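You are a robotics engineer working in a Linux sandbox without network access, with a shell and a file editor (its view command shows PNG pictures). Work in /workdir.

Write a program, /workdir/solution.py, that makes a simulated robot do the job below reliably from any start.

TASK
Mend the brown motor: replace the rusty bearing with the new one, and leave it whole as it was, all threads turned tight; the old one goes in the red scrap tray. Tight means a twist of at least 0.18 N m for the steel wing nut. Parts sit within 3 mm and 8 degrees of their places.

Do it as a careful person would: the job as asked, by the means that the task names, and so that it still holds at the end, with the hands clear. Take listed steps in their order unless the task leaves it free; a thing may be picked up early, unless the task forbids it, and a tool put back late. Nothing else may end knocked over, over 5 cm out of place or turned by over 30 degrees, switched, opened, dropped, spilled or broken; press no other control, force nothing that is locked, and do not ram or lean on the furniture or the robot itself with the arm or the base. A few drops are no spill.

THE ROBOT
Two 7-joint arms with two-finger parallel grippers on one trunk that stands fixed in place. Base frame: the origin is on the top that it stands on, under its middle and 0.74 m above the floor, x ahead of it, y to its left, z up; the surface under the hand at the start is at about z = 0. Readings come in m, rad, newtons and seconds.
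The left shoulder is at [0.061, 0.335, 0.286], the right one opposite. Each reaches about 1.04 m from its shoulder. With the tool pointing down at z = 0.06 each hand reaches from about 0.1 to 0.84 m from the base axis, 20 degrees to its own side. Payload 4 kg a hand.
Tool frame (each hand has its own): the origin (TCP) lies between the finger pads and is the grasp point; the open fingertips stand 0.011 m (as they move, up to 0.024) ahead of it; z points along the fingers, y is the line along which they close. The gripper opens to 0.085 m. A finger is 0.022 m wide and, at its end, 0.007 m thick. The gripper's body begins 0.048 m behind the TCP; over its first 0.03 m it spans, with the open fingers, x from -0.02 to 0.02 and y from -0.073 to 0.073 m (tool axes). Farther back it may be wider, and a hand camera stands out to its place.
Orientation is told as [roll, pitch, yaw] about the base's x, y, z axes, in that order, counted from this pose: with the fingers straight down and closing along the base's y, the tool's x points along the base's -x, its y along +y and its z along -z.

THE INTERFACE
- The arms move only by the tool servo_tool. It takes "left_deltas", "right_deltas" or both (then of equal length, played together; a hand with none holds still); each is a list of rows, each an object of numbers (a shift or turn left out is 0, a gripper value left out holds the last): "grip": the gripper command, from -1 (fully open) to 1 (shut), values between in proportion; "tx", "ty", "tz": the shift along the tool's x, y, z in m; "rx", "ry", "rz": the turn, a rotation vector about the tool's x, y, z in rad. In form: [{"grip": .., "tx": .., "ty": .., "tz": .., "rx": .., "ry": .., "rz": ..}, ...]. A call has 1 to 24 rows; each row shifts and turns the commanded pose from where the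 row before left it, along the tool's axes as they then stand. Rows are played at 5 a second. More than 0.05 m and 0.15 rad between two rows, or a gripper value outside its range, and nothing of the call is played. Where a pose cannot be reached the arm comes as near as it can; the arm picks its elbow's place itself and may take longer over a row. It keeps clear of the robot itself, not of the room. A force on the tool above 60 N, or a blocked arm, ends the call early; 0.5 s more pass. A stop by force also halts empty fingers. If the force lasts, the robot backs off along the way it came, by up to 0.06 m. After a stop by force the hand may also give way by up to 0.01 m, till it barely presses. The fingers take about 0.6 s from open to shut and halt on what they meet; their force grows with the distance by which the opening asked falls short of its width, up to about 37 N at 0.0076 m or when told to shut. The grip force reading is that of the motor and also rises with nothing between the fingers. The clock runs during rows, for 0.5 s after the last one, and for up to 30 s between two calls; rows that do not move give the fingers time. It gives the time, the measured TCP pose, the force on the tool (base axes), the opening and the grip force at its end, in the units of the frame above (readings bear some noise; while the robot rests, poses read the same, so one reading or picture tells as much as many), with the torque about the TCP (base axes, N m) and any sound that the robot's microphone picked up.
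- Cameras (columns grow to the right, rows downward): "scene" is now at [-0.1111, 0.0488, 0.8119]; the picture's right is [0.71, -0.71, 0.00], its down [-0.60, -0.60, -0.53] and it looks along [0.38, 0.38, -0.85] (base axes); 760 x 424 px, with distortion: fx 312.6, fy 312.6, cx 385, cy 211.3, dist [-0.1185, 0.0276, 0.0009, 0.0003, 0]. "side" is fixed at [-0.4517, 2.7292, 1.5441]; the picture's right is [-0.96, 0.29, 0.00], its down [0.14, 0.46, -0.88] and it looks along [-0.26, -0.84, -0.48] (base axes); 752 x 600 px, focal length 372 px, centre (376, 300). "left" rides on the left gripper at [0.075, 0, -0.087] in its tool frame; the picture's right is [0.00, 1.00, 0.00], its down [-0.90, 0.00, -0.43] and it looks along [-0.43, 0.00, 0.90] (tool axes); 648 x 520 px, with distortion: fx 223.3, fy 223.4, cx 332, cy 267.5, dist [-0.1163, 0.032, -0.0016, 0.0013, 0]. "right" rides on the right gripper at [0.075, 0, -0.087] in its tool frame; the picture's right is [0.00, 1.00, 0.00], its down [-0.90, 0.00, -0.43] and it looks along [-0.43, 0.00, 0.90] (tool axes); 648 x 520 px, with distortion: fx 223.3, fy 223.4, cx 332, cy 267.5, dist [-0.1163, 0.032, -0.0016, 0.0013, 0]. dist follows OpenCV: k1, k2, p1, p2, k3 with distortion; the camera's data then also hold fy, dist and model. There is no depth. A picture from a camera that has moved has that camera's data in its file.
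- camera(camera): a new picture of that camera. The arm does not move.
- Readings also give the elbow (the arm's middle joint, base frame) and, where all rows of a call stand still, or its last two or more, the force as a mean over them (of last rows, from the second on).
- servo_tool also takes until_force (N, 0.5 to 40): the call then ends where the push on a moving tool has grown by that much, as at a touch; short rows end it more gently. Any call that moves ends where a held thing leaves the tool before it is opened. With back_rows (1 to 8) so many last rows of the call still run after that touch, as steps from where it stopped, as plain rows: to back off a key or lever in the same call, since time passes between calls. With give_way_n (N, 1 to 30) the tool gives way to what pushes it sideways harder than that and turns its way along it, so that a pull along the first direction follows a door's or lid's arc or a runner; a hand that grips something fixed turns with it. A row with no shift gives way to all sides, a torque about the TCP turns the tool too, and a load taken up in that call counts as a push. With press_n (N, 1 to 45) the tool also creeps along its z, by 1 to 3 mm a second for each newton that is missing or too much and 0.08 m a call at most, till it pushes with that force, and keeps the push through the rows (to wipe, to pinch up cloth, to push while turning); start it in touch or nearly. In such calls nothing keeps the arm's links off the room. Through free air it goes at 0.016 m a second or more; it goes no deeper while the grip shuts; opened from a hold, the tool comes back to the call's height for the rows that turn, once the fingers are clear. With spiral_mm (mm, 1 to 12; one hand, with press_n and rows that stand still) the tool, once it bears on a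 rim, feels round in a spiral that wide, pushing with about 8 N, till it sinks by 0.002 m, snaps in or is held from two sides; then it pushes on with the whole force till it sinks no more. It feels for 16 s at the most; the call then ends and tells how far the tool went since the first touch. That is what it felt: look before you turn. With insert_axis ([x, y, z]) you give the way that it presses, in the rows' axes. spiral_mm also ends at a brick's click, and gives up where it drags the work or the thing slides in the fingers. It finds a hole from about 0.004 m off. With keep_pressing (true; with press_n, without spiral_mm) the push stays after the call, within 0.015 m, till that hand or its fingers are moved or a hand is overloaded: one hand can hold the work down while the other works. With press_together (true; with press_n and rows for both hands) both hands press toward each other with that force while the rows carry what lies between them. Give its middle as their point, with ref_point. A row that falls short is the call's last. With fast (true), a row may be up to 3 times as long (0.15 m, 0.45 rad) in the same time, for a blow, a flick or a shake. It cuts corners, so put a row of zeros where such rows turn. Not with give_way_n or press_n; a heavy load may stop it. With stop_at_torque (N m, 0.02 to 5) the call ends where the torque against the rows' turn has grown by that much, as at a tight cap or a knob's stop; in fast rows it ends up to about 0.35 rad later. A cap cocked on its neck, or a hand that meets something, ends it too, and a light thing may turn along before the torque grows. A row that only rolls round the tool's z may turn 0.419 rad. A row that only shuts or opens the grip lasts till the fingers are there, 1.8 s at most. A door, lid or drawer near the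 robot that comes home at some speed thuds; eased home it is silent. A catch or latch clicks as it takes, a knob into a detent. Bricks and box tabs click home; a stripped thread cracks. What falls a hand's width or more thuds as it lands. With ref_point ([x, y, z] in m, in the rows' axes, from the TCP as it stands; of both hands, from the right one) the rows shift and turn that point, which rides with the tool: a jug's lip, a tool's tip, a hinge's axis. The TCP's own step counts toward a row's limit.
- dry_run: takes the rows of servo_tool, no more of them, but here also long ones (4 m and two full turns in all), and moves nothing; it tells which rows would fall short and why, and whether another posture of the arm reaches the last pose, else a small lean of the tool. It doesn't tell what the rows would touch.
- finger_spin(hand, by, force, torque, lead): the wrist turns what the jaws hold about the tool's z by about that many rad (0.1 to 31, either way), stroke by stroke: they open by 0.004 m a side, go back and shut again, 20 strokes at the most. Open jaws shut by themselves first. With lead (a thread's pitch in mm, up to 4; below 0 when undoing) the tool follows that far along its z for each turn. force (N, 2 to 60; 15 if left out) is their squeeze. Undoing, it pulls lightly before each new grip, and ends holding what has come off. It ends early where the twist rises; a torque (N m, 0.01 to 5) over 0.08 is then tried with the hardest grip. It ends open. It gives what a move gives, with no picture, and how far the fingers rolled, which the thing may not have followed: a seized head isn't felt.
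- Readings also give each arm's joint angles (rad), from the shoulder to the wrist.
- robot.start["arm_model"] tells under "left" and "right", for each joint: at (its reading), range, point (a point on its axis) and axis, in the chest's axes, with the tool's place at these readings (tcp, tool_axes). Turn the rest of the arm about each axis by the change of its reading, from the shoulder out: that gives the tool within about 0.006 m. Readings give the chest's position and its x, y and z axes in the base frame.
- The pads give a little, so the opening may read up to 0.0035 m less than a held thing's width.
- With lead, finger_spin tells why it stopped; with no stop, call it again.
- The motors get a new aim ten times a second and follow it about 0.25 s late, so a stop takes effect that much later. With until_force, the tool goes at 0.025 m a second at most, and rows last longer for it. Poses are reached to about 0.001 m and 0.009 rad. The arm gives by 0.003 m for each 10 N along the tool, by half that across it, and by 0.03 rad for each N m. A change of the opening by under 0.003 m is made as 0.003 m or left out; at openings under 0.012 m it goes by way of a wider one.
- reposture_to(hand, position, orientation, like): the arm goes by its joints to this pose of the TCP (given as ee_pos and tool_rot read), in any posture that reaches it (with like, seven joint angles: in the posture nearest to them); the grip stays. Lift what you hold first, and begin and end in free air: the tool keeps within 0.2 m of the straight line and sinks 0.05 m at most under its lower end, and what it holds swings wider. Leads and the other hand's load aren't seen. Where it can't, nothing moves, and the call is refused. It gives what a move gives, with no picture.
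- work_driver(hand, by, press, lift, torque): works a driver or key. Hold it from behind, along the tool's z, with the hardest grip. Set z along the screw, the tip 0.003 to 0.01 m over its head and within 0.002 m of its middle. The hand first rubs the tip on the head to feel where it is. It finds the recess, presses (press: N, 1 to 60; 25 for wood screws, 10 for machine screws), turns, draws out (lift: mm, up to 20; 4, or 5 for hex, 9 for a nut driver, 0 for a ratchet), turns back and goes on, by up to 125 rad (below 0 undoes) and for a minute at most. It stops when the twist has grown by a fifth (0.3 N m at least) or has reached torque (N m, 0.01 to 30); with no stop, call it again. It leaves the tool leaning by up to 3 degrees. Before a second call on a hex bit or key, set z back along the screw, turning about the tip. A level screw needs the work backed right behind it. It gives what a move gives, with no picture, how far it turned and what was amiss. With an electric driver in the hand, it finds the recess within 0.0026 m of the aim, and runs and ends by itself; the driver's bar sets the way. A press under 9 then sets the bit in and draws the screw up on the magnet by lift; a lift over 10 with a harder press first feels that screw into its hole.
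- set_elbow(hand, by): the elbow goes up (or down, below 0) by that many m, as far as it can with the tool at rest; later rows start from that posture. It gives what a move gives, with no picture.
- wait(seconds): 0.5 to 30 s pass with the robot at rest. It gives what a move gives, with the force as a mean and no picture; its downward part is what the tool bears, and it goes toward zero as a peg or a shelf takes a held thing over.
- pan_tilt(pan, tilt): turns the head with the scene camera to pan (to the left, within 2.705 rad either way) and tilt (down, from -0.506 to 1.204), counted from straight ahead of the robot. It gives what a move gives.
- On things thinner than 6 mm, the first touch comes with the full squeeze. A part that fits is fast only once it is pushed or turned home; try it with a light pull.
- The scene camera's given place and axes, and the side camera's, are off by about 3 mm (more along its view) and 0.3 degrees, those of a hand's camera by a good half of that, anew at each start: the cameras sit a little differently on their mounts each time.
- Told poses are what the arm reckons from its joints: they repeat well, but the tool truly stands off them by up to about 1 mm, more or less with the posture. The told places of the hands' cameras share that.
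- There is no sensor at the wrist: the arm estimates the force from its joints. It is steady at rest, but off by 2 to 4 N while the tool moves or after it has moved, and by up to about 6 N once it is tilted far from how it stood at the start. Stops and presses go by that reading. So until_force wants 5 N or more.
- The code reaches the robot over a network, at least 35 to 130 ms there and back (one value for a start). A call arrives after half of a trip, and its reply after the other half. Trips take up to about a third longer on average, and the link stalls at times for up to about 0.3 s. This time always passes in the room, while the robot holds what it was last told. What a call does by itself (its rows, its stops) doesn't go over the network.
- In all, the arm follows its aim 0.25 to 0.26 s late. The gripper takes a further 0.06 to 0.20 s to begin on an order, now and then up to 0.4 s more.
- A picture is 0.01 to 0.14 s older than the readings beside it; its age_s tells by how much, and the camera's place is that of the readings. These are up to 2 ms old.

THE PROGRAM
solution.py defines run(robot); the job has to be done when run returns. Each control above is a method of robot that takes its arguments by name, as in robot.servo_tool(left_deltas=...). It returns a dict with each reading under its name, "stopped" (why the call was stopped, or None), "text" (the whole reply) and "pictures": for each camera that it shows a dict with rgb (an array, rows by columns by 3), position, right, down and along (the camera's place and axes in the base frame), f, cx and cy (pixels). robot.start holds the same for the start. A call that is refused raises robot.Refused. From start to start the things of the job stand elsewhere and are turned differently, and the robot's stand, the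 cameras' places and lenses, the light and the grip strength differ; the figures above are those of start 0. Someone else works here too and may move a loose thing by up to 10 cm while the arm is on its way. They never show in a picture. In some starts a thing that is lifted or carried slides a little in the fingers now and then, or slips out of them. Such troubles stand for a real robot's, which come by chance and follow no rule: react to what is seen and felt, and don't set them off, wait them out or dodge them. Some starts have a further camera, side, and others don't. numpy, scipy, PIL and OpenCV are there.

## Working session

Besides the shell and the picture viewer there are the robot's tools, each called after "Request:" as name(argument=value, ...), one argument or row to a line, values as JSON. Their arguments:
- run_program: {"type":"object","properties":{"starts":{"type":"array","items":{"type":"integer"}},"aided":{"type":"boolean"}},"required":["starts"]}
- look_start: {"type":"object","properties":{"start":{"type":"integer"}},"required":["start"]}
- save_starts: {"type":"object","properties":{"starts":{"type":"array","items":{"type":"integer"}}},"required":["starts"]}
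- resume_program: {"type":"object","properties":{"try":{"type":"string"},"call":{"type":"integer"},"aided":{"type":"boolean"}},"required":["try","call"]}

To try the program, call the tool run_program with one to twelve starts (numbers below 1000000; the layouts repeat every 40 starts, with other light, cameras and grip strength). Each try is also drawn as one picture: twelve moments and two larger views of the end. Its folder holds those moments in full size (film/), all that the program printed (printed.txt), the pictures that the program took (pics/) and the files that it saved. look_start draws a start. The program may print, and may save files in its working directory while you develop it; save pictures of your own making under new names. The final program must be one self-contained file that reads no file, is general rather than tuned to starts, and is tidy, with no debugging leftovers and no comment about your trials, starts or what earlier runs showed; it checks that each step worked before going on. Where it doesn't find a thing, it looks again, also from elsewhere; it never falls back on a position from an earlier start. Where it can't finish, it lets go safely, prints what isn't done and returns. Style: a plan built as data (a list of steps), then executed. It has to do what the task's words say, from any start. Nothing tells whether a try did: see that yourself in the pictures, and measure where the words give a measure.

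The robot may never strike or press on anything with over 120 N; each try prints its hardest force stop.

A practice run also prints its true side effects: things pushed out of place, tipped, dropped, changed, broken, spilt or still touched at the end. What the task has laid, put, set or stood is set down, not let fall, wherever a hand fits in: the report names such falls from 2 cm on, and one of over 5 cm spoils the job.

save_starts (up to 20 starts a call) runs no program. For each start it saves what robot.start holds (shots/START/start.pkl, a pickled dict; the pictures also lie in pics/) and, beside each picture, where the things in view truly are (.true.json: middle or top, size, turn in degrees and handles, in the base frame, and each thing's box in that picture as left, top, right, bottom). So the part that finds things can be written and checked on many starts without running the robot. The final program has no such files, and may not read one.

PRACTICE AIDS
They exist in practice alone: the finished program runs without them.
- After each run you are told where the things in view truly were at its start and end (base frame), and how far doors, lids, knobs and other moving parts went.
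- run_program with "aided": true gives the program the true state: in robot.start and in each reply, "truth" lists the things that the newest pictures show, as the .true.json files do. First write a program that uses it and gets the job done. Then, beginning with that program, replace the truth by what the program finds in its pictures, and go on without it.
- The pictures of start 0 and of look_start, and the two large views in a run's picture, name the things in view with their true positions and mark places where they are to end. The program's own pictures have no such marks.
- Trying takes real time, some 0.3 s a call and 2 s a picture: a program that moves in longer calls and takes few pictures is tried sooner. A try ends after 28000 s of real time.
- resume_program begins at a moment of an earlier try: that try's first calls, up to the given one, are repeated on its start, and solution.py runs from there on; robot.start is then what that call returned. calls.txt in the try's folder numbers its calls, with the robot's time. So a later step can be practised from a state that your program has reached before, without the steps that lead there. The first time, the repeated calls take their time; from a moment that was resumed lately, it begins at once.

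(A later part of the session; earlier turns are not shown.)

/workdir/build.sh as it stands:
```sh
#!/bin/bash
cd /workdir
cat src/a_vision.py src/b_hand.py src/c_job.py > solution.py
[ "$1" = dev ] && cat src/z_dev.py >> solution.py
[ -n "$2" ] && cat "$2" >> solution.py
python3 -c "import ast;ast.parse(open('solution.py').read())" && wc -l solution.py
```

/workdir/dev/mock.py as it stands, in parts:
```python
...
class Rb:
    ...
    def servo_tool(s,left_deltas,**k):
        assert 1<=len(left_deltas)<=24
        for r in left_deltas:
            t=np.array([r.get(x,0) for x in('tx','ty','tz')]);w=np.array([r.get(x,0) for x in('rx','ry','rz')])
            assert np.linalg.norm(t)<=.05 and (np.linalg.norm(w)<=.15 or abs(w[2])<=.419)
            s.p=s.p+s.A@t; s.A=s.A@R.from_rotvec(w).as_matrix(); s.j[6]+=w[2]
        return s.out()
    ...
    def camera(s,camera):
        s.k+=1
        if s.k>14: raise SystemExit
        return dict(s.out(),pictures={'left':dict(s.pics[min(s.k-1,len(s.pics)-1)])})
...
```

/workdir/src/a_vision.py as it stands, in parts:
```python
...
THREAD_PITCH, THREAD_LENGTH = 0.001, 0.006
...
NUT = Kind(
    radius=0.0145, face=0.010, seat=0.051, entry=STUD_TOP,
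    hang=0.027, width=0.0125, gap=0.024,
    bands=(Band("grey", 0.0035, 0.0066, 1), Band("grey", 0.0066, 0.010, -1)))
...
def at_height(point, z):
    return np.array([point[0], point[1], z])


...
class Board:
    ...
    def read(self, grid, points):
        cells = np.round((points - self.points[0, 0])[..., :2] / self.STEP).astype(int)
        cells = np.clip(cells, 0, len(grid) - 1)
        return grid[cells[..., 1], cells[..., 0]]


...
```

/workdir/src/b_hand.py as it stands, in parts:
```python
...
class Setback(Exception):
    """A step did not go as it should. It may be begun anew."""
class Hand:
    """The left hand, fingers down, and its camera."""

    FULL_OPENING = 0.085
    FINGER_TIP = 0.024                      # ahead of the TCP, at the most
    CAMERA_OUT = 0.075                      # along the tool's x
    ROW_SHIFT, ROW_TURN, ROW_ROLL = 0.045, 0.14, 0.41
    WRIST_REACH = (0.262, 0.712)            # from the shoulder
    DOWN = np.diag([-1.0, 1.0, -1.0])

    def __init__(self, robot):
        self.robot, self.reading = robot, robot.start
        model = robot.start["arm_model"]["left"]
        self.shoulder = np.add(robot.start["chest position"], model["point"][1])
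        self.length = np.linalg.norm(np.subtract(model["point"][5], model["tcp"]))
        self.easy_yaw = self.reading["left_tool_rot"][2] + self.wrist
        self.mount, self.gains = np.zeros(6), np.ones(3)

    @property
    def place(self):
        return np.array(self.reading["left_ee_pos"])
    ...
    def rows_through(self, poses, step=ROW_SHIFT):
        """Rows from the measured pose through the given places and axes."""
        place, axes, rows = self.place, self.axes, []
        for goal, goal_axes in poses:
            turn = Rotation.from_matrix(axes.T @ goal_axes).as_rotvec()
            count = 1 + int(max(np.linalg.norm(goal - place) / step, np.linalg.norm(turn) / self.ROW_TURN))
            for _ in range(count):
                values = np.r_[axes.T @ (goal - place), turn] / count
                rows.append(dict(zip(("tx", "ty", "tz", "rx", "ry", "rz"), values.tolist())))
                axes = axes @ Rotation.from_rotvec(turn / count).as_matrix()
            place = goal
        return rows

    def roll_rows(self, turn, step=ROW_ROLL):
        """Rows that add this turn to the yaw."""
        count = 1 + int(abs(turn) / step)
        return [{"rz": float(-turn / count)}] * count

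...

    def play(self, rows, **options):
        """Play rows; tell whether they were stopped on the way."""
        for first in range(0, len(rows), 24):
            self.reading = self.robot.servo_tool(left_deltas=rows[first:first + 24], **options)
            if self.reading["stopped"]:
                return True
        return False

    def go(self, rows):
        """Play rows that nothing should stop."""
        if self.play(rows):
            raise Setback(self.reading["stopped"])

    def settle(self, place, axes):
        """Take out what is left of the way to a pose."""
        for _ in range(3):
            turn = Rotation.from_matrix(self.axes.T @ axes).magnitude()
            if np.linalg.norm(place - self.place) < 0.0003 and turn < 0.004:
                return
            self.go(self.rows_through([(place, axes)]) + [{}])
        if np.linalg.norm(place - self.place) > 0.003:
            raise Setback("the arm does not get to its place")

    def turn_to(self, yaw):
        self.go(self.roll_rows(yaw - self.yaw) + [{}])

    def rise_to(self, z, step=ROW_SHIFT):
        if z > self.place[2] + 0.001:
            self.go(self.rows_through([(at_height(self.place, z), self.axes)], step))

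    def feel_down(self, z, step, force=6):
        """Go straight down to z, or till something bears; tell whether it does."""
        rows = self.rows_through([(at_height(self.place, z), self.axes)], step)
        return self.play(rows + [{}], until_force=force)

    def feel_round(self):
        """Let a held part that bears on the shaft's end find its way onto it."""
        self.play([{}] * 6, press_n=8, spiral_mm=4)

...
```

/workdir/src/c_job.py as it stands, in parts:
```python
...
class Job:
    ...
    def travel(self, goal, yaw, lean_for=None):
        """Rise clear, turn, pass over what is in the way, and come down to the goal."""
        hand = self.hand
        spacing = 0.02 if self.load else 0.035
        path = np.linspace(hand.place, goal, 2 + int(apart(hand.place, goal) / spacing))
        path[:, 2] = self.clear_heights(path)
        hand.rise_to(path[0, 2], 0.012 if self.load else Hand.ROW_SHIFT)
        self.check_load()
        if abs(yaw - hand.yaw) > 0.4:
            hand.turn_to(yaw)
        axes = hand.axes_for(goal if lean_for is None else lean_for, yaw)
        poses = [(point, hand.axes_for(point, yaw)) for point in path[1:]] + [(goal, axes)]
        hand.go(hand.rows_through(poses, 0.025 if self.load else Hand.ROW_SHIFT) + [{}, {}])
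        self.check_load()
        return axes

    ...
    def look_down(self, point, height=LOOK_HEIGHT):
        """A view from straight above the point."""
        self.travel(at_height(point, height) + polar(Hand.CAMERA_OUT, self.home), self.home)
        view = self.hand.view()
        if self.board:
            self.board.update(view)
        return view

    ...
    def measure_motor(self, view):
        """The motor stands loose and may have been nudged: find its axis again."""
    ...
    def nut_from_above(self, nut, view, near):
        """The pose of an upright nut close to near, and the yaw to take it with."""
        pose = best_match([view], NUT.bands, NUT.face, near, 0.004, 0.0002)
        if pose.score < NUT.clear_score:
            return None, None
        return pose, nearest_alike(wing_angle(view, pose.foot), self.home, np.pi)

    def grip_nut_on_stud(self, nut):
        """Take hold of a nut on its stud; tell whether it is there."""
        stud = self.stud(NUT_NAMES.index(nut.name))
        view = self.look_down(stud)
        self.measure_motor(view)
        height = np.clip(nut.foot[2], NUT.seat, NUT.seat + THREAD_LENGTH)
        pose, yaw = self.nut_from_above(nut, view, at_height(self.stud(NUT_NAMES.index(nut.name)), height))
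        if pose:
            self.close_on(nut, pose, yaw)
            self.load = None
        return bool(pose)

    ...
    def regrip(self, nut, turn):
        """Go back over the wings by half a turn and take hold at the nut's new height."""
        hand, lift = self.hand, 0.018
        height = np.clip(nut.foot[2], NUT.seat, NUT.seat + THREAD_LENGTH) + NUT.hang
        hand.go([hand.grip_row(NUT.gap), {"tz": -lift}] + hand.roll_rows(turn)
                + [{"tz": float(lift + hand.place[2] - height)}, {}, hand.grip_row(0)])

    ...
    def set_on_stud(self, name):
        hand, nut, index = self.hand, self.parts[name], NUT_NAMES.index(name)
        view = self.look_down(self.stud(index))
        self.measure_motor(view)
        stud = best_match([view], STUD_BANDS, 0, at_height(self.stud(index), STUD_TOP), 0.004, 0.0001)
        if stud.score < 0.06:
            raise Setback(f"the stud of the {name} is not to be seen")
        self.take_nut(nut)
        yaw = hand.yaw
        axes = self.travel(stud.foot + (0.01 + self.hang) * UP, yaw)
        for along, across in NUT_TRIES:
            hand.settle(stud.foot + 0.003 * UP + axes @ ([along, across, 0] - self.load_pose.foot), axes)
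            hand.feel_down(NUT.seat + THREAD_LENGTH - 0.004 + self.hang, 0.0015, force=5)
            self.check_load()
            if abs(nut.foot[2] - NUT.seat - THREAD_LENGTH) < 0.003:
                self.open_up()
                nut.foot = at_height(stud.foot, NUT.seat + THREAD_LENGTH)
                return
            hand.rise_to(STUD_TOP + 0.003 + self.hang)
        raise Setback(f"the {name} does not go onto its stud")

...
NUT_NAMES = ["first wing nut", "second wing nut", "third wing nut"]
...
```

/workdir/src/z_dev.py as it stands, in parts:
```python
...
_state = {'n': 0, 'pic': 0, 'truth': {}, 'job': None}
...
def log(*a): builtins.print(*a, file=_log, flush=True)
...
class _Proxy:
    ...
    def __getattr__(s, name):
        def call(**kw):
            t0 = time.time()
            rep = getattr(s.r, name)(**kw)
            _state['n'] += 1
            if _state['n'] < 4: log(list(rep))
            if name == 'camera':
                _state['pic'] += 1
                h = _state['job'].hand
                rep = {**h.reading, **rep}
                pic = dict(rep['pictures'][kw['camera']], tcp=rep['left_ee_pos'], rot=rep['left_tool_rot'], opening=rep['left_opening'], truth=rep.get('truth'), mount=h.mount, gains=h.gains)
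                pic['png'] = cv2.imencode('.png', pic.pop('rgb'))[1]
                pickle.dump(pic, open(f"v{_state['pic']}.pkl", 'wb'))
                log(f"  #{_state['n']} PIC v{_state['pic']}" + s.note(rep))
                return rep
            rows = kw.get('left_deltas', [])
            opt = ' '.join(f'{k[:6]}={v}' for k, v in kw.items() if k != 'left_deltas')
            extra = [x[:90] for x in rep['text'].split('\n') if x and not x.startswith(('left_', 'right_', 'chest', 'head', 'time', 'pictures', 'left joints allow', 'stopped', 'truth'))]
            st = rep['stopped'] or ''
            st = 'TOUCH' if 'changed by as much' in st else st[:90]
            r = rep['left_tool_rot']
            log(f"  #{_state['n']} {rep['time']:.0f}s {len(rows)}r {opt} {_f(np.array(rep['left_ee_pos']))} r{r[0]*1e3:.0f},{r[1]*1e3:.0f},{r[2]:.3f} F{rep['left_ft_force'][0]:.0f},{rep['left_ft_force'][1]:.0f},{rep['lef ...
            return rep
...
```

```bash
cd /workdir && cut -c1-200 runs/013_start0/log.txt | head -190
```

```text
STEP find the motor at call 0 cpu 1
['stopped', 'text', 'time', 'left_ee_pos', 'left_tool_rot', 'left_ft_force', 'left_moment', 'left_opening', 'left_finger_force', 'left_joint angles', 'left_elbow', 'right_ee_pos', 'right_tool_rot', 'r
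  #1 3s 8r  [399.5 482.7 357.1] r-2,2,-2.555 F0,0,0 M0.20 o85.3  
['stopped', 'text', 'time', 'left_ee_pos', 'left_tool_rot', 'left_ft_force', 'left_mean force', 'left_moment', 'left_opening', 'left_finger_force', 'left_joint angles', 'left_elbow', 'right_ee_pos', '
  #2 4s 4r  [400.3 483.3 356.9] r-2,2,-2.564 F-0,-0,1 M0.03 o85.3  
['stopped', 'text', 'taken', 'truth', 'pictures']
  #3 PIC v1
 =best_match (v1) . 0.0171 [462.7 524.2 48.0] 0.3500 0.0020 -> P([480.7 556.2 48.0] t0.0@0 s0.67)
 =fit_edges (v1) . P([480.7 556.2 48.0] t0.0@0 s0.67) 3 -> P([481.3 555.5 49.4] t0.0@0 s0.99)
  #4 6s 5r  [418.8 513.0 299.4] r0,-4,-2.555 F1,-1,-0 M0.17 o85.3  
  #5 PIC v2
  #6 10s 8r  [418.7 514.1 299.8] r-3,3,0.927 F-0,0,-1 M0.07 o85.3  
  #7 12s 9r  [481.3 554.8 174.7] r-3,3,0.929 F-0,-0,-0 M0.12 o85.3  
  #8 PIC v3
  #9 14s 5r  [481.0 555.5 174.9] r5,0,2.485 F-1,-0,1 M-0.11 o85.3  
  #10 15s 4r  [481.3 555.0 175.1] r-3,2,2.485 F-1,-0,0 M-0.09 o85.3  
  #11 PIC v4
  #12 17s 5r  [481.6 554.8 175.2] r2,2,-2.204 F-0,1,-0 M-0.10 o85.3  
  #13 19s 4r  [480.9 555.9 175.4] r2,2,-2.206 F-1,1,-0 M-0.04 o85.3  
  #14 PIC v5
  #15 21s 5r  [481.3 556.1 174.7] r4,7,-0.648 F-0,-0,0 M-0.09 o85.3  
  #16 22s 4r  [481.5 554.7 175.0] r2,-2,-0.658 F-0,1,1 M0.04 o85.3  
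  #17 PIC v6
  #18 25s 7r  [481.2 555.6 175.5] r4,2,-3.000 F0,1,-0 M0.03 o85.3  
  #19 27s 6r  [407.1 544.7 174.8] r3,2,-2.997 F-0,-0,-1 M-0.10 o85.3  
  #20 PIC v7
 =best_match (v2) . 0.0171 [481.3 555.5 48.0] 0.0200 0.0010 -> P([482.3 555.5 48.0] t0.0@0 s0.72)
 =fit_edges (v2) . P([482.3 555.5 48.0] t0.0@0 s0.72) 3 -> P([481.6 555.6 49.5] t0.0@0 s0.97)
 =best_match (v3) . 0.0171 [481.3 555.5 48.0] 0.0200 0.0010 -> P([486.3 555.5 48.0] t0.0@0 s0.73)
 =fit_edges (v3) . P([486.3 555.5 48.0] t0.0@0 s0.73) 3 -> P([485.4 555.5 49.9] t0.0@0 s0.67)
 =best_match (v4) . 0.0171 [481.3 555.5 48.0] 0.0200 0.0010 -> P([483.3 557.5 48.0] t0.0@0 s0.68)
 =fit_edges (v4) . P([483.3 557.5 48.0] t0.0@0 s0.68) 3 -> P([483.5 557.0 50.0] t0.0@0 s0.70)
 =best_match (v5) . 0.0171 [481.3 555.5 48.0] 0.0200 0.0010 -> P([481.3 554.5 48.0] t0.0@0 s0.69)
 =fit_edges (v5) . P([481.3 554.5 48.0] t0.0@0 s0.69) 3 -> P([481.8 554.9 50.1] t0.0@0 s0.70)
 =best_match (v6) . 0.0171 [481.3 555.5 48.0] 0.0200 0.0010 -> P([484.3 553.5 48.0] t0.0@0 s0.72)
 =fit_edges (v6) . P([484.3 553.5 48.0] t0.0@0 s0.72) 3 -> P([483.9 553.5 49.9] t0.0@0 s0.69)
 =best_match (v7) . 0.0171 [481.3 555.5 48.0] 0.0200 0.0010 -> P([482.3 556.5 48.0] t0.0@0 s0.74)
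 =fit_edges (v7) . P([482.3 556.5 48.0] t0.0@0 s0.74) 3 -> P([482.3 556.1 49.6] t0.0@0 s0.98)
 =fit_mount (v2 v3 v4 v5 v6 v7) [481.3 555.5 48.0] [0. 0. 0. 0. 0. 0.] -> ([ 0.00059747 -0.00141512  0.00125766  0.00254349  0.00306304 -0.00133814] [483.7 555.2 0.0] 0.1121)
 =threefold_angle v7 . [483.7 555.2 61.0] -> (1.3100 0.7262)
  #21 33s 8r  [306.5 420.6 269.7] r-4,-4,-3.005 F1,1,-0 M0.08 o85.3  
  #22 PIC v8
  #23 37s 13r  [533.0 647.0 269.7] r0,3,-3.002 F0,-0,-2 M-0.05 o85.3  
  #24 PIC v9
STEP take the canopy off at call 24 cpu 6
 >locate canopy
  #25 39s 8r  [409.3 545.6 176.1] r2,0,-3.000 F-0,-1,-0 M0.05 o85.3  
  #26 PIC v10
 =best_match (v10) . 0.0240 [484.1 555.4 261.7] 0.1200 0.0010 (0.0090 0.0484 0.0648 0.0960) -> P([483.1 555.4 96.0] t0.0@0 s1.09)
  #27 41s 5r  [478.3 554.3 174.9] r2,0,-3.000 F0,0,-0 M-0.04 o85.3  
  #28 PIC v11
 =best_match (v10 v11) . 0.0240 [483.1 555.4 96.0] 0.0250 0.0010 . -> P([483.1 555.4 97.0] t0.0@0 s1.11)
 =best_match (v10 v11) . 0.0240 [483.1 555.4 97.0] 0.0040 0.0004 [94.0 97.0 100.0] ([0.0 0.0 1000.0]) -> P([482.7 555.0 94.0] t0.0@0 s1.15)
 =best_match (v10 v11) . 0.0240 [482.7 555.0 94.0] 0.0040 0.0004 . ([0.0 0.0 1000.0]) -> P([483.1 555.0 95.0] t0.0@0 s1.16)
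 =fit_edges (v10 v11) . P([483.1 555.0 95.0] t0.0@0 s1.16) 5 -> P([483.4 555.1 96.1] t0.5@50 s0.81)
 =grip_yaw canopy P([483.4 555.1 96.1] t0.5@50 s0.81) -> -3.0020
 >close_on canopy P([483.4 555.1 96.1] t0.5@50 s0.81) -3.0020
  #29 44s 1r  [478.3 554.2 174.9] r2,0,-3.000 F0,0,-0 M-0.04 o75.2  
  #30 46s 4r  [483.8 555.0 153.3] r2,0,-3.000 F0,2,0 M0.04 o75.2  
 >settle [483.4 555.1 153.1] .
  #31 46s 2r  [483.3 555.9 152.7] r-5,-2,-3.007 F-0,0,0 M-0.11 o75.2  
  #32 47s 2r  [483.4 554.4 152.6] r3,2,-3.007 F-1,-1,-1 M0.00 o75.2  
  #33 48s 2r  [483.5 555.3 153.1] r-4,-3,-2.997 F-1,-2,-1 M-0.08 o75.2  
  #34 50s 6r until_=8 [483.1 555.7 128.7] r-4,-3,-2.997 F0,-0,0 M-0.05 o75.2  
 >settle [483.4 555.1 128.1] .
  #35 51s 2r  [483.8 555.1 127.4] r3,2,-3.005 F0,1,0 M-0.21 o75.2  
  #36 52s 2r  [483.2 554.8 128.7] r-2,0,-3.000 F0,-0,-0 M-0.33 o75.2  
  #37 53s 2r  [483.2 555.1 127.5] r-2,-2,-3.000 F0,1,0 M-0.27 o75.2  
  #38 55s 1r  [483.2 555.1 127.8] r-2,-2,-3.000 F0,1,0 M-0.27 o52.5  
 =free_spot cover -> [389.7 331.2 9.0]
 =free_spot canopy (([389.7 331.2 9.0] 0.0960)) -> [655.7 599.2 9.0]
 >lay_down [655.7 599.2 9.0] -3.0020
  #39 56s 4r  [483.9 555.1 174.8] r-2,0,-3.000 F-0,0,-1 M-0.03 o52.5  
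  #40 60s 16r  [655.6 599.2 57.6] r-2,-2,-3.000 F1,0,-0 M-0.20 o52.0  
  #41 62s 11r until_=6 [655.7 599.2 41.0] r-2,0,-3.000 F-1,-1,0 M-0.03 o52.0 TOUCH 
  #42 64s 1r  [655.7 599.2 40.9] r-2,-2,-3.000 F-1,-1,-1 M-0.02 o74.7  
  #43 64s 2r  [655.4 598.9 70.8] r-2,0,-3.000 F-0,0,-1 M-0.08 o74.7  
 >locate canopy
  #44 65s 2r  [656.2 598.7 136.5] r2,0,-3.007 F0,0,-0 M-0.17 o74.7  
  #45 67s 6r  [581.0 589.5 174.8] r2,-2,-2.999 F-0,0,-2 M0.08 o74.7  
  #46 PIC v12
 =best_match (v12) . 0.0240 [655.6 599.9 260.1] 0.1200 0.0010 (0.0090 0.0484 0.0648 0.0960) -> P([655.6 598.9 9.0] t0.0@0 s0.61)
  #47 69s 6r  [650.1 597.7 174.1] r-2,2,-2.999 F-1,-0,0 M-0.14 o74.7  
  #48 PIC v13
 =best_match (v12 v13) . 0.0240 [655.6 598.9 9.0] 0.0250 0.0010 . -> P([654.6 598.9 5.0] t0.0@0 s0.63)
 =best_match (v12 v13) . 0.0240 [654.6 598.9 5.0] 0.0040 0.0004 [2.0 5.0 8.0] ([0.0 0.0 1000.0]) -> P([655.4 599.3 8.0] t0.0@0 s0.65)
 =best_match (v12 v13) . 0.0240 [655.4 599.3 8.0] 0.0040 0.0004 . ([0.0 0.0 1000.0]) -> P([655.0 599.3 7.0] t0.0@0 s0.65)
 =fit_edges (v12 v13) . P([655.0 599.3 7.0] t0.0@0 s0.65) 5 -> P([655.6 599.5 8.3] t1.0@-110 s0.92)
STEP take the first wing nut off at call 48 cpu 11
  #49 74s 10r  [432.0 629.1 175.5] r0,0,-3.006 F0,-1,-0 M0.08 o74.7  
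  #50 PIC v14
 =best_match (v14) . 0.0171 [483.7 555.2 48.0] 0.0200 0.0010 -> P([483.7 555.2 48.0] t0.0@0 s0.73)
 =fit_edges (v14) . P([483.7 555.2 48.0] t0.0@0 s0.73) 2 -> P([483.8 555.3 48.0] t0.0@0 s0.91)
 =best_match (v14) . 0.0100 [506.1 638.8 51.0] 0.0040 0.0002 -> P([506.1 638.8 51.0] t0.0@0 s0.34)
 =wing_angle v14 [506.1 638.8 51.0] -> 0.8000
 >close_on first wing nut P([506.1 638.8 51.0] t0.0@0 s0.34) -2.3416
  #51 75s 1r  [432.0 629.1 175.4] r0,0,-3.006 F0,-1,-0 M0.08 o24.0  
  #52 76s 3r  [432.2 629.0 176.1] r5,-2,-2.339 F0,1,0 M-0.09 o24.0  
  #53 78s 6r  [505.3 639.3 101.9] r-5,-2,-2.340 F0,1,-0 M-0.16 o24.0  
 >settle [506.1 638.8 103.0] .
  #54 79s 2r  [506.5 638.5 103.8] r2,2,-2.346 F-1,1,0 M-0.17 o24.0  
  #55 80s 2r  [506.6 638.7 102.9] r2,3,-2.337 F-0,-0,0 M-0.26 o24.0  
  #56 81s 2r  [505.6 638.7 102.5] r-5,-2,-2.344 F-1,0,-1 M-0.18 o24.0  
  #57 83s 6r until_=8 [505.6 638.9 78.0] r-5,-4,-2.344 F-0,1,-0 M0.14 o24.0  
 >settle [506.1 638.8 78.0] .
  #58 84s 2r  [506.0 638.8 78.3] r4,-4,-2.342 F0,1,0 M0.08 o24.0  
  #59 85s 2r  [506.1 638.6 78.5] r-5,7,-2.344 F1,1,1 M-0.09 o24.0  
  #60 86s 2r  [506.1 639.2 77.2] r3,-2,-2.342 F0,0,1 M-0.03 o24.0  
  #61 87s 1r  [506.3 639.0 77.3] r5,-2,-2.344 F0,0,0 M-0.01 o12.7  
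  #62 88s 3r  [506.5 638.3 77.4] r5,-5,-1.428 F0,-2,-0 M0.03 o12.0  
  #63 92s 13r  [506.3 639.3 78.1] r-4,0,1.712 F2,-0,-1 M0.13 o12.0  
  #64 95s 8r  [506.2 638.9 78.6] r7,-9,-1.423 F0,-2,2 M0.01 o12.0  
  #65 100s 13r  [506.2 639.4 78.1] r-2,0,1.710 F2,1,-0 M-0.07 o12.0  
  #66 103s 8r  [506.0 638.7 78.7] r7,-7,-1.422 F-3,-3,1 M-0.16 o12.0  
  #67 107s 13r  [506.3 639.3 79.1] r-2,2,1.716 F1,0,1 M0.10 o12.0  
  #68 110s 8r  [506.2 638.8 79.6] r7,-5,-1.426 F0,-2,2 M0.02 o12.0  
  #69 115s 13r  [506.3 639.0 78.4] r3,4,1.714 F1,0,-0 M-0.05 o12.0  
  #70 118s 8r  [506.1 638.9 79.2] r7,-2,-1.417 F-5,-1,-1 M0.03 o12.0  
  #71 123s 13r  [506.3 640.0 79.3] r0,4,1.714 F-1,2,-0 M-0.11 o12.0  
  #72 126s 8r  [506.1 638.5 79.9] r5,-3,-1.421 F-3,-2,-0 M-0.10 o12.0  
  #73 130s 13r  [506.2 639.9 80.1] r0,7,1.714 F0,3,-0 M-0.07 o12.0  
  #74 133s 8r  [506.2 638.5 80.7] r7,-7,-1.421 F-4,-2,-1 M-0.06 o12.0  
  #75 138s 13r  [506.3 639.5 81.0] r0,6,1.714 F1,0,-0 M0.08 o12.0  
  #76 141s 8r  [506.1 638.7 81.7] r9,-5,-1.424 F-4,-2,2 M0.05 o12.0  
  #77 146s 13r  [506.2 639.2 80.8] r0,4,1.714 F-1,1,-0 M-0.07 o12.0  
  #78 149s 8r  [506.0 639.0 81.5] r5,-2,-1.417 F-3,-1,1 M-0.02 o12.0  
  #79 153s 13r  [506.1 638.9 81.2] r-2,3,1.712 F1,-1,-0 M-0.05 o12.0  
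  #80 156s 8r  [505.9 639.0 81.8] r5,-4,-1.421 F-2,1,-1 M-0.01 o12.0  
  #81 160s 13r  [506.2 639.1 82.6] r2,1,1.714 F-0,0,-0 M-0.24 o12.0  
  #82 163s 8r  [505.9 639.1 83.3] r9,-3,-1.422 F-4,-3,-0 M0.15 o12.0  
  #83 164s 2r  [506.0 639.1 83.4] r5,-2,-1.428 F-1,-1,-8 M0.18 o12.0  
  #84 165s 1r  [506.0 639.2 83.3] r5,-3,-1.429 F-2,-2,-0 M0.18 o12.0  
 =comes_off  -> False
  #85 170s 13r  [506.0 639.4 82.3] r-3,3,1.714 F1,0,0 M-0.25 o12.0  
  #86 172s 8r  [506.0 638.9 83.0] r7,-2,-1.419 F-3,-2,0 M-0.09 o12.0  
  #87 173s 2r  [506.0 638.9 83.0] r5,0,-1.424 F2,-1,-8 M-0.03 o12.0  
  #88 174s 1r  [506.0 639.0 83.0] r7,0,-1.424 F-1,-2,-0 M-0.07 o12.0  
 =comes_off  -> False
  #89 179s 13r  [506.0 639.4 83.4] r-4,0,1.714 F0,-0,-1 M-0.09 o12.0  
  #90 182s 8r  [506.4 639.0 84.3] r0,0,-1.420 F-3,-2,-1 M0.01 o12.0  
  #91 183s 2r  [506.1 639.4 87.4] r2,-2,-1.427 F-0,-1,-2 M-0.06 o12.0  
 =comes_off  -> True
 =free_spot cover -> [389.7 331.2 9.0]
 =free_spot first wing nut (([389.7 331.2 9.0] 0.0960)) -> [531.7 713.2 9.0]
 >lay_down [531.7 713.2 9.0] -3.0020
  #92 184s 5r  [505.9 639.7 139.6] r0,0,-1.427 F1,0,-1 M-0.18 o12.0  
  #93 186s 5r  [505.7 639.7 139.4] r2,3,-3.006 F0,1,-1 M0.20 o12.0  
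  #94 189s 10r  [531.4 713.3 53.7] r5,-2,-2.995 F0,-0,0 M-0.15 o12.0  
  #95 191s 11r until_=6 [531.1 713.1 36.0] r5,-3,-2.997 F0,0,1 M-0.06 o12.0 TOUCH 
  #96 192s 1r  [531.1 713.1 35.9] r5,-3,-2.997 F0,0,0 M-0.07 o24.0  
  #97 193s 3r  [531.5 713.1 65.8] r3,-2,-2.997 F-1,0,-2 M-0.05 o24.0  
STEP take the second wing nut off at call 97 cpu 11
  #98 194s 2r  [531.1 712.7 136.5] r5,-2,-2.997 F1,-1,-1 M-0.08 o24.0  
  #99 197s 12r  [326.6 523.1 173.8] r-7,0,-3.004 F-0,0,-1 M-0.05 o24.0  
  #100 PIC v15
 =best_match (v15) . 0.0171 [483.8 555.3 48.0] 0.0200 0.0010 -> P([463.8 559.3 48.0] t0.0@0 s0.04)
 =fit_edges (v15) . P([463.8 559.3 48.0] t0.0@0 s0.04) 2 -> P([463.0 559.3 48.0] t0.0@0 s0.11)
!! take the second wing nut off: the motor is not to be seen where it was
 >recover 
  #101 198s 0r second=0.5 [326.6 523.2 173.7] r-7,0,-3.004 F-0,0,-1 M-0.04 o24.0  
  #102 200s 1r  [326.6 523.2 173.7] r-7,0,-3.004 F-0,0,-1 M-0.04 o36.0  
  #103 200s 1r  [326.3 523.2 174.9] r-7,0,-3.004 F0,0,-1 M-0.09 o36.0  
  #104 202s 4r  [326.6 522.1 174.9] r5,-2,-3.003 F-0,-0,-1 M-0.06 o36.0  
  #105 PIC v16
 =best_match (v16) . 0.0171 [483.8 555.3 48.0] 0.0200 0.0010 -> P([463.8 558.3 48.0] t0.0@0 s0.04)
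 =fit_edges (v16) . P([463.8 558.3 48.0] t0.0@0 s0.04) 2 -> P([462.6 559.0 48.0] t0.0@0 s0.13)
!! take the second wing nut off: the motor is not to be seen where it was
 >recover 
  #106 203s 0r second=0.5 [326.6 522.1 174.9] r5,-2,-3.003 F-1,-0,-1 M-0.06 o36.0  
  #107 204s 1r  [326.6 522.1 174.9] r5,-2,-3.003 F-1,-0,-1 M-0.06 o48.0  
  #108 206s 4r  [326.0 522.7 175.2] r0,5,-3.003 F-0,-0,-0 M-0.03 o48.0  
  #109 PIC v17
 =best_match (v17) . 0.0171 [483.8 555.3 48.0] 0.0200 0.0010 -> P([468.8 550.3 48.0] t0.0@0 s0.04)
 =fit_edges (v17) . P([468.8 550.3 48.0] t0.0@0 s0.04) 2 -> P([469.9 550.4 48.0] t0.0@0 s0.13)
!! take the second wing nut off: the motor is not to be seen where it was
 >recover 
  #110 207s 0r second=0.5 [326.0 522.7 175.1] r0,5,-3.003 F-0,-0,-0 M-0.03 o48.0  
  #111 208s 4r  [326.4 522.2 175.0] r-2,-3,-2.999 F0,0,0 M-0.01 o48.0  
  #112 PIC v18
 =best_match (v18) . 0.0171 [483.8 555.3 48.0] 0.0200 0.0010 -> P([463.8 559.3 48.0] t0.0@0 s0.04)
 =fit_edges (v18) . P([463.8 559.3 48.0] t0.0@0 s0.04) 2 -> P([462.7 559.0 48.0] t0.0@0 s0.11)
!! take the second wing nut off: the motor is not to be seen where it was
 >recover 
  #113 210s 0r second=0.5 [326.4 522.2 175.0] r-2,-3,-2.999 F0,0,0 M-0.02 o48.0  
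  #114 211s 4r  [325.8 522.8 174.9] r-2,-3,-2.999 F-1,0,0 M0.01 o48.0  
  #115 PIC v19
 =best_match (v19) . 0.0171 [483.8 555.3 48.0] 0.0200 0.0010 -> P([463.8 558.3 48.0] t0.0@0 s0.04)
 =fit_edges (v19) . P([463.8 558.3 48.0] t0.0@0 s0.04) 2 -> P([463.0 558.9 48.0] t0.0@0 s0.14)
!! take the second wing nut off: the motor is not to be seen where it was
 >recover 
```

```bash
cd /workdir && cat > dev/x_settle.py <<'E'

def run(robot):
    robot = _Proxy(robot); job = Job(robot); h = job.hand
    rng = np.random.default_rng(0)
    P = np.array([0.5, 0.6, 0.2])
    job.travel(P, -3.0)
    def err(P, A): return np.r_[(h.place - P) * 1e3, Rotation.from_matrix(h.axes @ A.T).as_rotvec() * 1e3]
    log('X tiny shifts')
    for k in 'xyz':
        for d in (0.3, 0.3, 0.3, -0.3, -0.3, -0.3, 0.3, -0.3):
            p0, a0 = h.place, h.axes
            h.go([{'t' + k: d * 1e-3}, {}]); log('X', k, d, np.round(np.r_[a0.T @ (h.place - p0) * 1e3, Rotation.from_matrix(a0.T @ h.axes).as_rotvec() * 1e3], 1))
    for k in 'xyz':
        for d in (3, 3, 3, -3, -3, -3, 3, -3):
            p0, a0 = h.place, h.axes
            h.go([{'r' + k: d * 1e-3}, {}]); log('X r', k, d, np.round(np.r_[a0.T @ (h.place - p0) * 1e3, Rotation.from_matrix(a0.T @ h.axes).as_rotvec() * 1e3], 1))
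    for _ in range(4):
        p0, a0 = h.place, h.axes
        h.go([{}, {}]); log('X still', np.round(np.r_[a0.T @ (h.place - p0) * 1e3, Rotation.from_matrix(a0.T @ h.axes).as_rotvec() * 1e3], 1))
    for gain in (0.5, 0.7):
        for i in range(6):
            G = P + rng.uniform(-0.06, 0.06, 3); A = job.travel(G, -3.0 + rng.uniform(-1, 1))
            out = [err(G, A)]
            for _ in range(4):
                e = err(G, A) * 1e-3 * gain
                h.go(h.rows_through([(h.place - e[:3], Rotation.from_rotvec(-e[3:]).as_matrix() @ h.axes)]) + [{}]); out.append(err(G, A))
            log('X gain', gain, ' | '.join(f'{np.linalg.norm(o[:2]):.1f} {o[2]:.1f} {np.linalg.norm(o[3:5]):.0f} {o[5]:.0f}' for o in out))
E
./build.sh dev dev/x_settle.py
```

```text
1256 solution.py
```

Request:
run_program(
  starts=[0],
)

```text
start 0: the program ran to its end; ended at 135 s after 122 calls; force stops 0; side effects: none; picture: runs/014_start0/film.png
truly, at the start (base frame, m): new bearing middle [0.321, 0.605, 0.015], turned 77.0 degrees; motor top cover middle [0.484, 0.555, 0.072], turned -135.0 degrees; cream canopy middle [0.484, 0.555, 0.108], turned -135.0 degrees; steel wing nut middle [0.546, 0.494, 0.06], turned -135.0 degrees; steel wing nut middle [0.507, 0.639, 0.06], turned -135.0 degrees; steel wing nut middle [0.401, 0.533, 0.06], turned -135.0 degrees; red scrap tray top [0.226, 0.417, 0.013], turned -135.0 degrees; blue work t-shirt middle [0.258, 0.078, 0.044], its own corners (two of the hem, then the upper outer ends) [[0.186, 0.139, 0.003], [0.278, 0.084, 0.002], [0.113, 0.047, 0.012], [0.252, 0.168, 0.001]], the middle of its top edge [0.313, -0.021, 0.004], 12% lying open; ceiling fan motor middle [0.484, 0.555, 0.071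], turned -135.0 degrees; ceiling fan job board middle [0.495, 0.544, 0.016], turned -135.0 degrees; red scrap tray middle [0.226, 0.417, 0.02], turned -135.0 degrees; ceiling fan leaflet middle [0.687, 0.331, 0.133], turned -136.0 degrees; bright starting coil middle [0.152, -0.11, 0.034], turned -45.0 degrees; dark running coil middle [0.103, -0.06, 0.034], turned -45.0 degrees
truly, at the end (base frame, m): new bearing middle [0.321, 0.605, 0.015], turned 77.0 degrees; motor top cover middle [0.484, 0.555, 0.072], turned -135.0 degrees; cream canopy middle [0.484, 0.555, 0.108], turned -135.0 degrees; steel wing nut middle [0.546, 0.494, 0.06], turned -135.0 degrees; steel wing nut middle [0.507, 0.639, 0.06], turned -135.0 degrees; steel wing nut middle [0.401, 0.533, 0.06], turned -135.0 degrees; red scrap tray top [0.226, 0.417, 0.013], turned -135.0 degrees; ceiling fan motor middle [0.484, 0.555, 0.071], turned -135.0 degrees; ceiling fan job board middle [0.495, 0.544, 0.016], turned -135.0 degrees; blue work t-shirt middle [0.258, 0.078, 0.044], its own corners (two of the hem, then the upper outer ends) [[0.186, 0.139, 0.003], [0.278, 0.084, 0.002], [0.113, 0.047, 0.012], [0.252, 0.168, 0.001]], the middle of its top edge [0.313, -0.021, 0.004], 12% lying open; ceiling fan leaflet middle [0.687, 0.331, 0.133], turned -136.0 degrees; red scrap tray middle [0.226, 0.417, 0.02], turned -135.0 degrees; bright starting coil middle [0.152, -0.11, 0.034], turned -45.0 degrees; dark running coil middle [0.103, -0.06, 0.034], turned -45.0 degrees
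```

```bash
cd /workdir && grep '^X' runs/014_start0/log.txt
```

```text
X tiny shifts
X x 0.3 [ 0.8 -0.6 -0.3  0.   0.   0. ]
X x 0.3 [-0.1 -0.   0.   0.   0.   0. ]
X x 0.3 [ 0.9  0.7 -0.   0.   0.   0. ]
X x -0.3 [-0.1 -0.   0.1  0.   0.   0. ]
X x -0.3 [-0.7 -0.9 -0.   0.   0.   0. ]
X x -0.3 [-1.   0.7  0.2  0.   0.   0. ]
X x 0.3 [ 0.1  0.  -0.   0.   0.   0. ]
X x -0.3 [0. 0. 0. 0. 0. 0.]
X y 0.3 [0. 0. 0. 0. 0. 0.]
X y 0.3 [0. 0. 0. 0. 0. 0.]
X y 0.3 [0.7 0.8 0.  0.  0.  0. ]
X y -0.3 [0. 0. 0. 0. 0. 0.]
X y -0.3 [ 0.  -0.1 -0.   0.   0.   0. ]
X y -0.3 [-0.7 -0.9 -0.   0.   0.   0. ]
X y 0.3 [0. 0. 0. 0. 0. 0.]
X y -0.3 [0. 0. 0. 0. 0. 0.]
X z 0.3 [0. 0. 0. 0. 0. 0.]
X z 0.3 [0. 0. 0. 0. 0. 0.]
X z 0.3 [ 0.1  0.1  1.1 -0.  -2.  -0. ]
X z -0.3 [-0.1 -0.  -1.2  0.   2.   0. ]
X z -0.3 [ 0.  -0.   0.1  0.   0.   0. ]
X z -0.3 [0. 0. 0. 0. 0. 0.]
X z 0.3 [0. 0. 0. 0. 0. 0.]
X z -0.3 [0. 0. 0. 0. 0. 0.]
X r x 3 [0. 0. 0. 0. 0. 0.]
X r x 3 [ 0.5  0.3 -0.6  9.  -0.   0. ]
X r x 3 [-0.1 -0.1  0.1 -2.  -0.  -0. ]
X r x -3 [0. 0. 0. 2. 0. 0.]
X r x -3 [ 0.  0.  0. -2. -0. -0.]
X r x -3 [0. 0. 0. 2. 0. 0.]
X r x 3 [ 0.  0.  0. -2. -0. -0.]
X r x -3 [0. 0. 0. 0. 0. 0.]
X r y 3 [-0.1 -0.   0.1 -7.   6.  -0. ]
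X r y 3 [ 0.  -0.1 -0.1  0.   0.   0. ]
X r y 3 [0.1 0.  0.  0.  0.  0. ]
X r y -3 [0. 0. 0. 0. 0. 0.]
X r y -3 [-0.   0.1  0.   0.   0.   0. ]
X r y -3 [ 0.  -0.1 -0.   0.   0.   0. ]
X r y 3 [0. 0. 0. 0. 0. 0.]
X r y -3 [-0.1 -0.  -0.   0.   0.   0. ]
X r z 3 [0.1 0.1 0.  0.  0.  0. ]
X r z 3 [-0.1 -0.1 -0.   1.  -1.   9. ]
X r z 3 [0.1 0.1 0.1 0.  0.  0. ]
X r z -3 [ 0.   0.  -0.1  0.   0.   0. ]
X r z -3 [-0.1 -0.1 -0.   0.   0.   0. ]
X r z -3 [ 0.  0.  0.  1.  0. -9.]
X r z 3 [-0.   0.   0.1  0.   0.   0. ]
X r z -3 [ 0.  0.  0. -2. -0.  0.]
X still [0. 0. 0. 0. 0. 0.]
X still [0. 0. 0. 0. 0. 0.]
X still [0. 0. 0. 0. 0. 0.]
X still [0. 0. 0. 0. 0. 0.]
X gain 0.5 0.4 -0.5 4 -0 | 0.5 -0.6 4 -0 | 0.7 0.4 5 -0 | 0.2 0.3 5 -0 | 0.3 -0.1 4 -0
X gain 0.5 1.0 0.1 3 2 | 0.4 -0.1 3 2 | 0.3 -0.3 4 -7 | 0.3 -0.3 4 3 | 1.4 -0.2 3 1
X gain 0.5 0.6 0.1 4 -3 | 0.6 0.1 4 -3 | 0.5 -0.0 3 2 | 0.4 -0.2 6 2 | 0.4 -0.1 4 2
X gain 0.5 0.9 -0.5 3 -0 | 0.9 -0.5 3 -2 | 0.7 -0.2 3 -2 | 1.0 0.6 4 -2 | 0.3 -0.1 5 7
X gain 0.5 1.0 -0.8 4 -1 | 0.5 0.5 5 -1 | 0.2 0.0 5 -1 | 0.2 -0.2 4 -1 | 0.2 -0.1 4 -1
X gain 0.5 0.5 -0.6 2 4 | 0.5 0.5 2 4 | 0.5 0.4 2 4 | 0.5 -1.0 2 -4 | 0.3 0.3 2 -4
X gain 0.7 0.2 -0.6 5 -6 | 0.3 -0.2 7 3 | 0.1 -0.2 5 3 | 0.1 -0.2 5 3 | 0.5 0.0 7 -4
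X gain 0.7 1.3 -0.0 0 -1 | 0.5 -0.0 0 -1 | 0.5 -0.1 0 -1 | 0.5 -0.1 0 -1 | 0.4 -0.1 0 7
X gain 0.7 0.4 0.9 2 -2 | 0.6 -0.2 2 -2 | 0.5 -0.2 2 -2 | 0.6 -0.2 2 -2 | 0.2 0.6 2 -2
X gain 0.7 0.3 0.2 5 5 | 0.9 0.2 3 0 | 0.7 0.1 3 0 | 0.6 0.2 3 0 | 0.6 -0.8 7 -1
X gain 0.7 0.5 1.0 4 4 | 0.5 -0.4 4 -4 | 0.5 -0.2 4 -4 | 0.2 0.5 5 3 | 0.2 0.4 5 3
X gain 0.7 0.3 -0.6 7 -2 | 0.7 0.2 2 -2 | 0.5 0.2 2 -2 | 0.4 -0.7 2 -2 | 0.6 0.1 2 7
```

```bash
cd /workdir
python3 - <<'E'
s=open('src/b_hand.py').read()
s=s.replace('''    DOWN = np.diag([-1.0, 1.0, -1.0])
''','''    DOWN = np.diag([-1.0, 1.0, -1.0])
    ROW_KEYS = ("tx", "ty", "tz", "rx", "ry", "rz")
    # How finely the arm follows its aim: sideways, in height, in tilt and in yaw.
    GRAIN = ((slice(0, 2), 0.0007), (slice(2, 3), 0.0008), (slice(3, 5), 0.009), (slice(5, 6), 0.0065))
''')
s=s.replace('''        self.mount, self.gains = np.zeros(6), np.ones(3)
''','''        self.mount, self.gains = np.zeros(6), np.ones(3)
        self.aim, self.aim_axes = self.place, self.axes
''')
s=s.replace('''        """Rows from the measured pose through the given places and axes."""
        place, axes, rows = self.place, self.axes, []''','''        """Rows from the present aim through the given places and axes."""
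        place, axes, rows = self.aim, self.aim_axes, []''')
s=s.replace('''dict(zip(("tx", "ty", "tz", "rx", "ry", "rz"), values.tolist()))''','''dict(zip(self.ROW_KEYS, values.tolist()))''')
a=s.index('    def play('); b=s.index('    def go(')
s=s[:a]+'''    def follow(self, rows):
        """Carry the aim along rows just played; where the tool is further off than its grain, trust the tool."""
        for row in rows:
            values = np.array([row.get(key, 0.0) for key in self.ROW_KEYS])
            self.aim = self.aim + self.aim_axes @ values[:3]
            self.aim_axes = self.aim_axes @ Rotation.from_rotvec(values[3:]).as_matrix()
        lead = np.r_[self.aim - self.place, Rotation.from_matrix(self.aim_axes @ self.axes.T).as_rotvec()]
        for group, grain in self.GRAIN:
            size = np.linalg.norm(lead[group])
            if size > grain:
                lead[group] *= 0.0 if size > 3 * grain else 0.5 * grain / size
        self.aim, self.aim_axes = self.place + lead[:3], Rotation.from_rotvec(lead[3:]).as_matrix() @ self.axes

    def play(self, rows, **options):
        """Play rows; tell whether they were stopped on the way."""
        for first in range(0, len(rows), 24):
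            self.reading = self.robot.servo_tool(left_deltas=rows[first:first + 24], **options)
            self.follow(rows[first:first + 24])
            if self.reading["stopped"]:
                return True
        return False

'''+s[b:]
a=s.index('    def settle('); b=s.index('    def feel_round(')
s=s[:a]+'''    def settle(self, place, axes):
        """Take out what is left of the way to a pose."""
        for _ in range(4):
            if np.allclose(self.aim, place, atol=1e-4) and np.allclose(self.aim_axes, axes, atol=1e-3):
                return
            self.go(self.rows_through([(place, axes)]) + [{}])
        if np.linalg.norm(place - self.place) > 0.003:
            raise Setback("the arm does not get to its place")

    def turn_to(self, yaw):
        self.go(self.roll_rows(yaw - self.yaw) + [{}])

    def rows_to_height(self, z, step):
        return self.rows_through([(at_height(self.aim, z), self.aim_axes)], step)

    def rise_to(self, z, step=ROW_SHIFT):
        if z > self.aim[2] + 0.001:
            self.go(self.rows_to_height(z, step))

    def feel_down(self, z, step, force=6):
        """Go straight down to z, or till something bears; tell whether it does."""
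        return self.play(self.rows_to_height(z, step) + [{}], until_force=force)

'''+s[b:]
open('src/b_hand.py','w').write(s)
s=open('src/c_job.py').read()
s=s.replace('''        stud = self.stud(NUT_NAMES.index(nut.name))
        view = self.look_down(stud)
        self.measure_motor(view)
        height = np.clip(nut.foot[2], NUT.seat, NUT.seat + THREAD_LENGTH)
        pose, yaw = self.nut_from_above(nut, view, at_height(self.stud(NUT_NAMES.index(nut.name)), height))
''','''        self.measure_motor(self.look_down(self.motor))
        height = np.clip(nut.foot[2], NUT.seat, NUT.seat + THREAD_LENGTH)
        stud = at_height(self.stud(NUT_NAMES.index(nut.name)), height)
        pose, yaw = self.nut_from_above(nut, self.look_down(stud), stud)
''')
s=s.replace('''        view = self.look_down(self.stud(index))
        self.measure_motor(view)
        stud = best_match''','''        self.measure_motor(self.look_down(self.motor))
        view = self.look_down(self.stud(index))
        stud = best_match''')
s=s.replace("path = np.linspace(hand.place, goal,","path = np.linspace(hand.aim, goal,")
s=s.replace("float(lift + hand.place[2] - height)","float(lift + hand.aim[2] - height)")
open('src/c_job.py','w').write(s)
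s=open('src/z_dev.py').read()
s=s.replace("            if _state['n'] < 4: log(list(rep))\n","")
open('src/z_dev.py','w').write(s)
E
./build.sh dev && python3 dev/mock.py; tail -3 /tmp/mock/log.txt | cut -c1-200
```

```text
1246 solution.py
  #33 0s 9r  [429.2 540.2 175.1] r1,2,-2.594 F0,0,0 M0.00 o85.2  
  #34 PIC v14
  #35 0s 5r  [489.0 576.7 175.2] r1,2,-2.594 F0,0,0 M0.00 o85.2  
```

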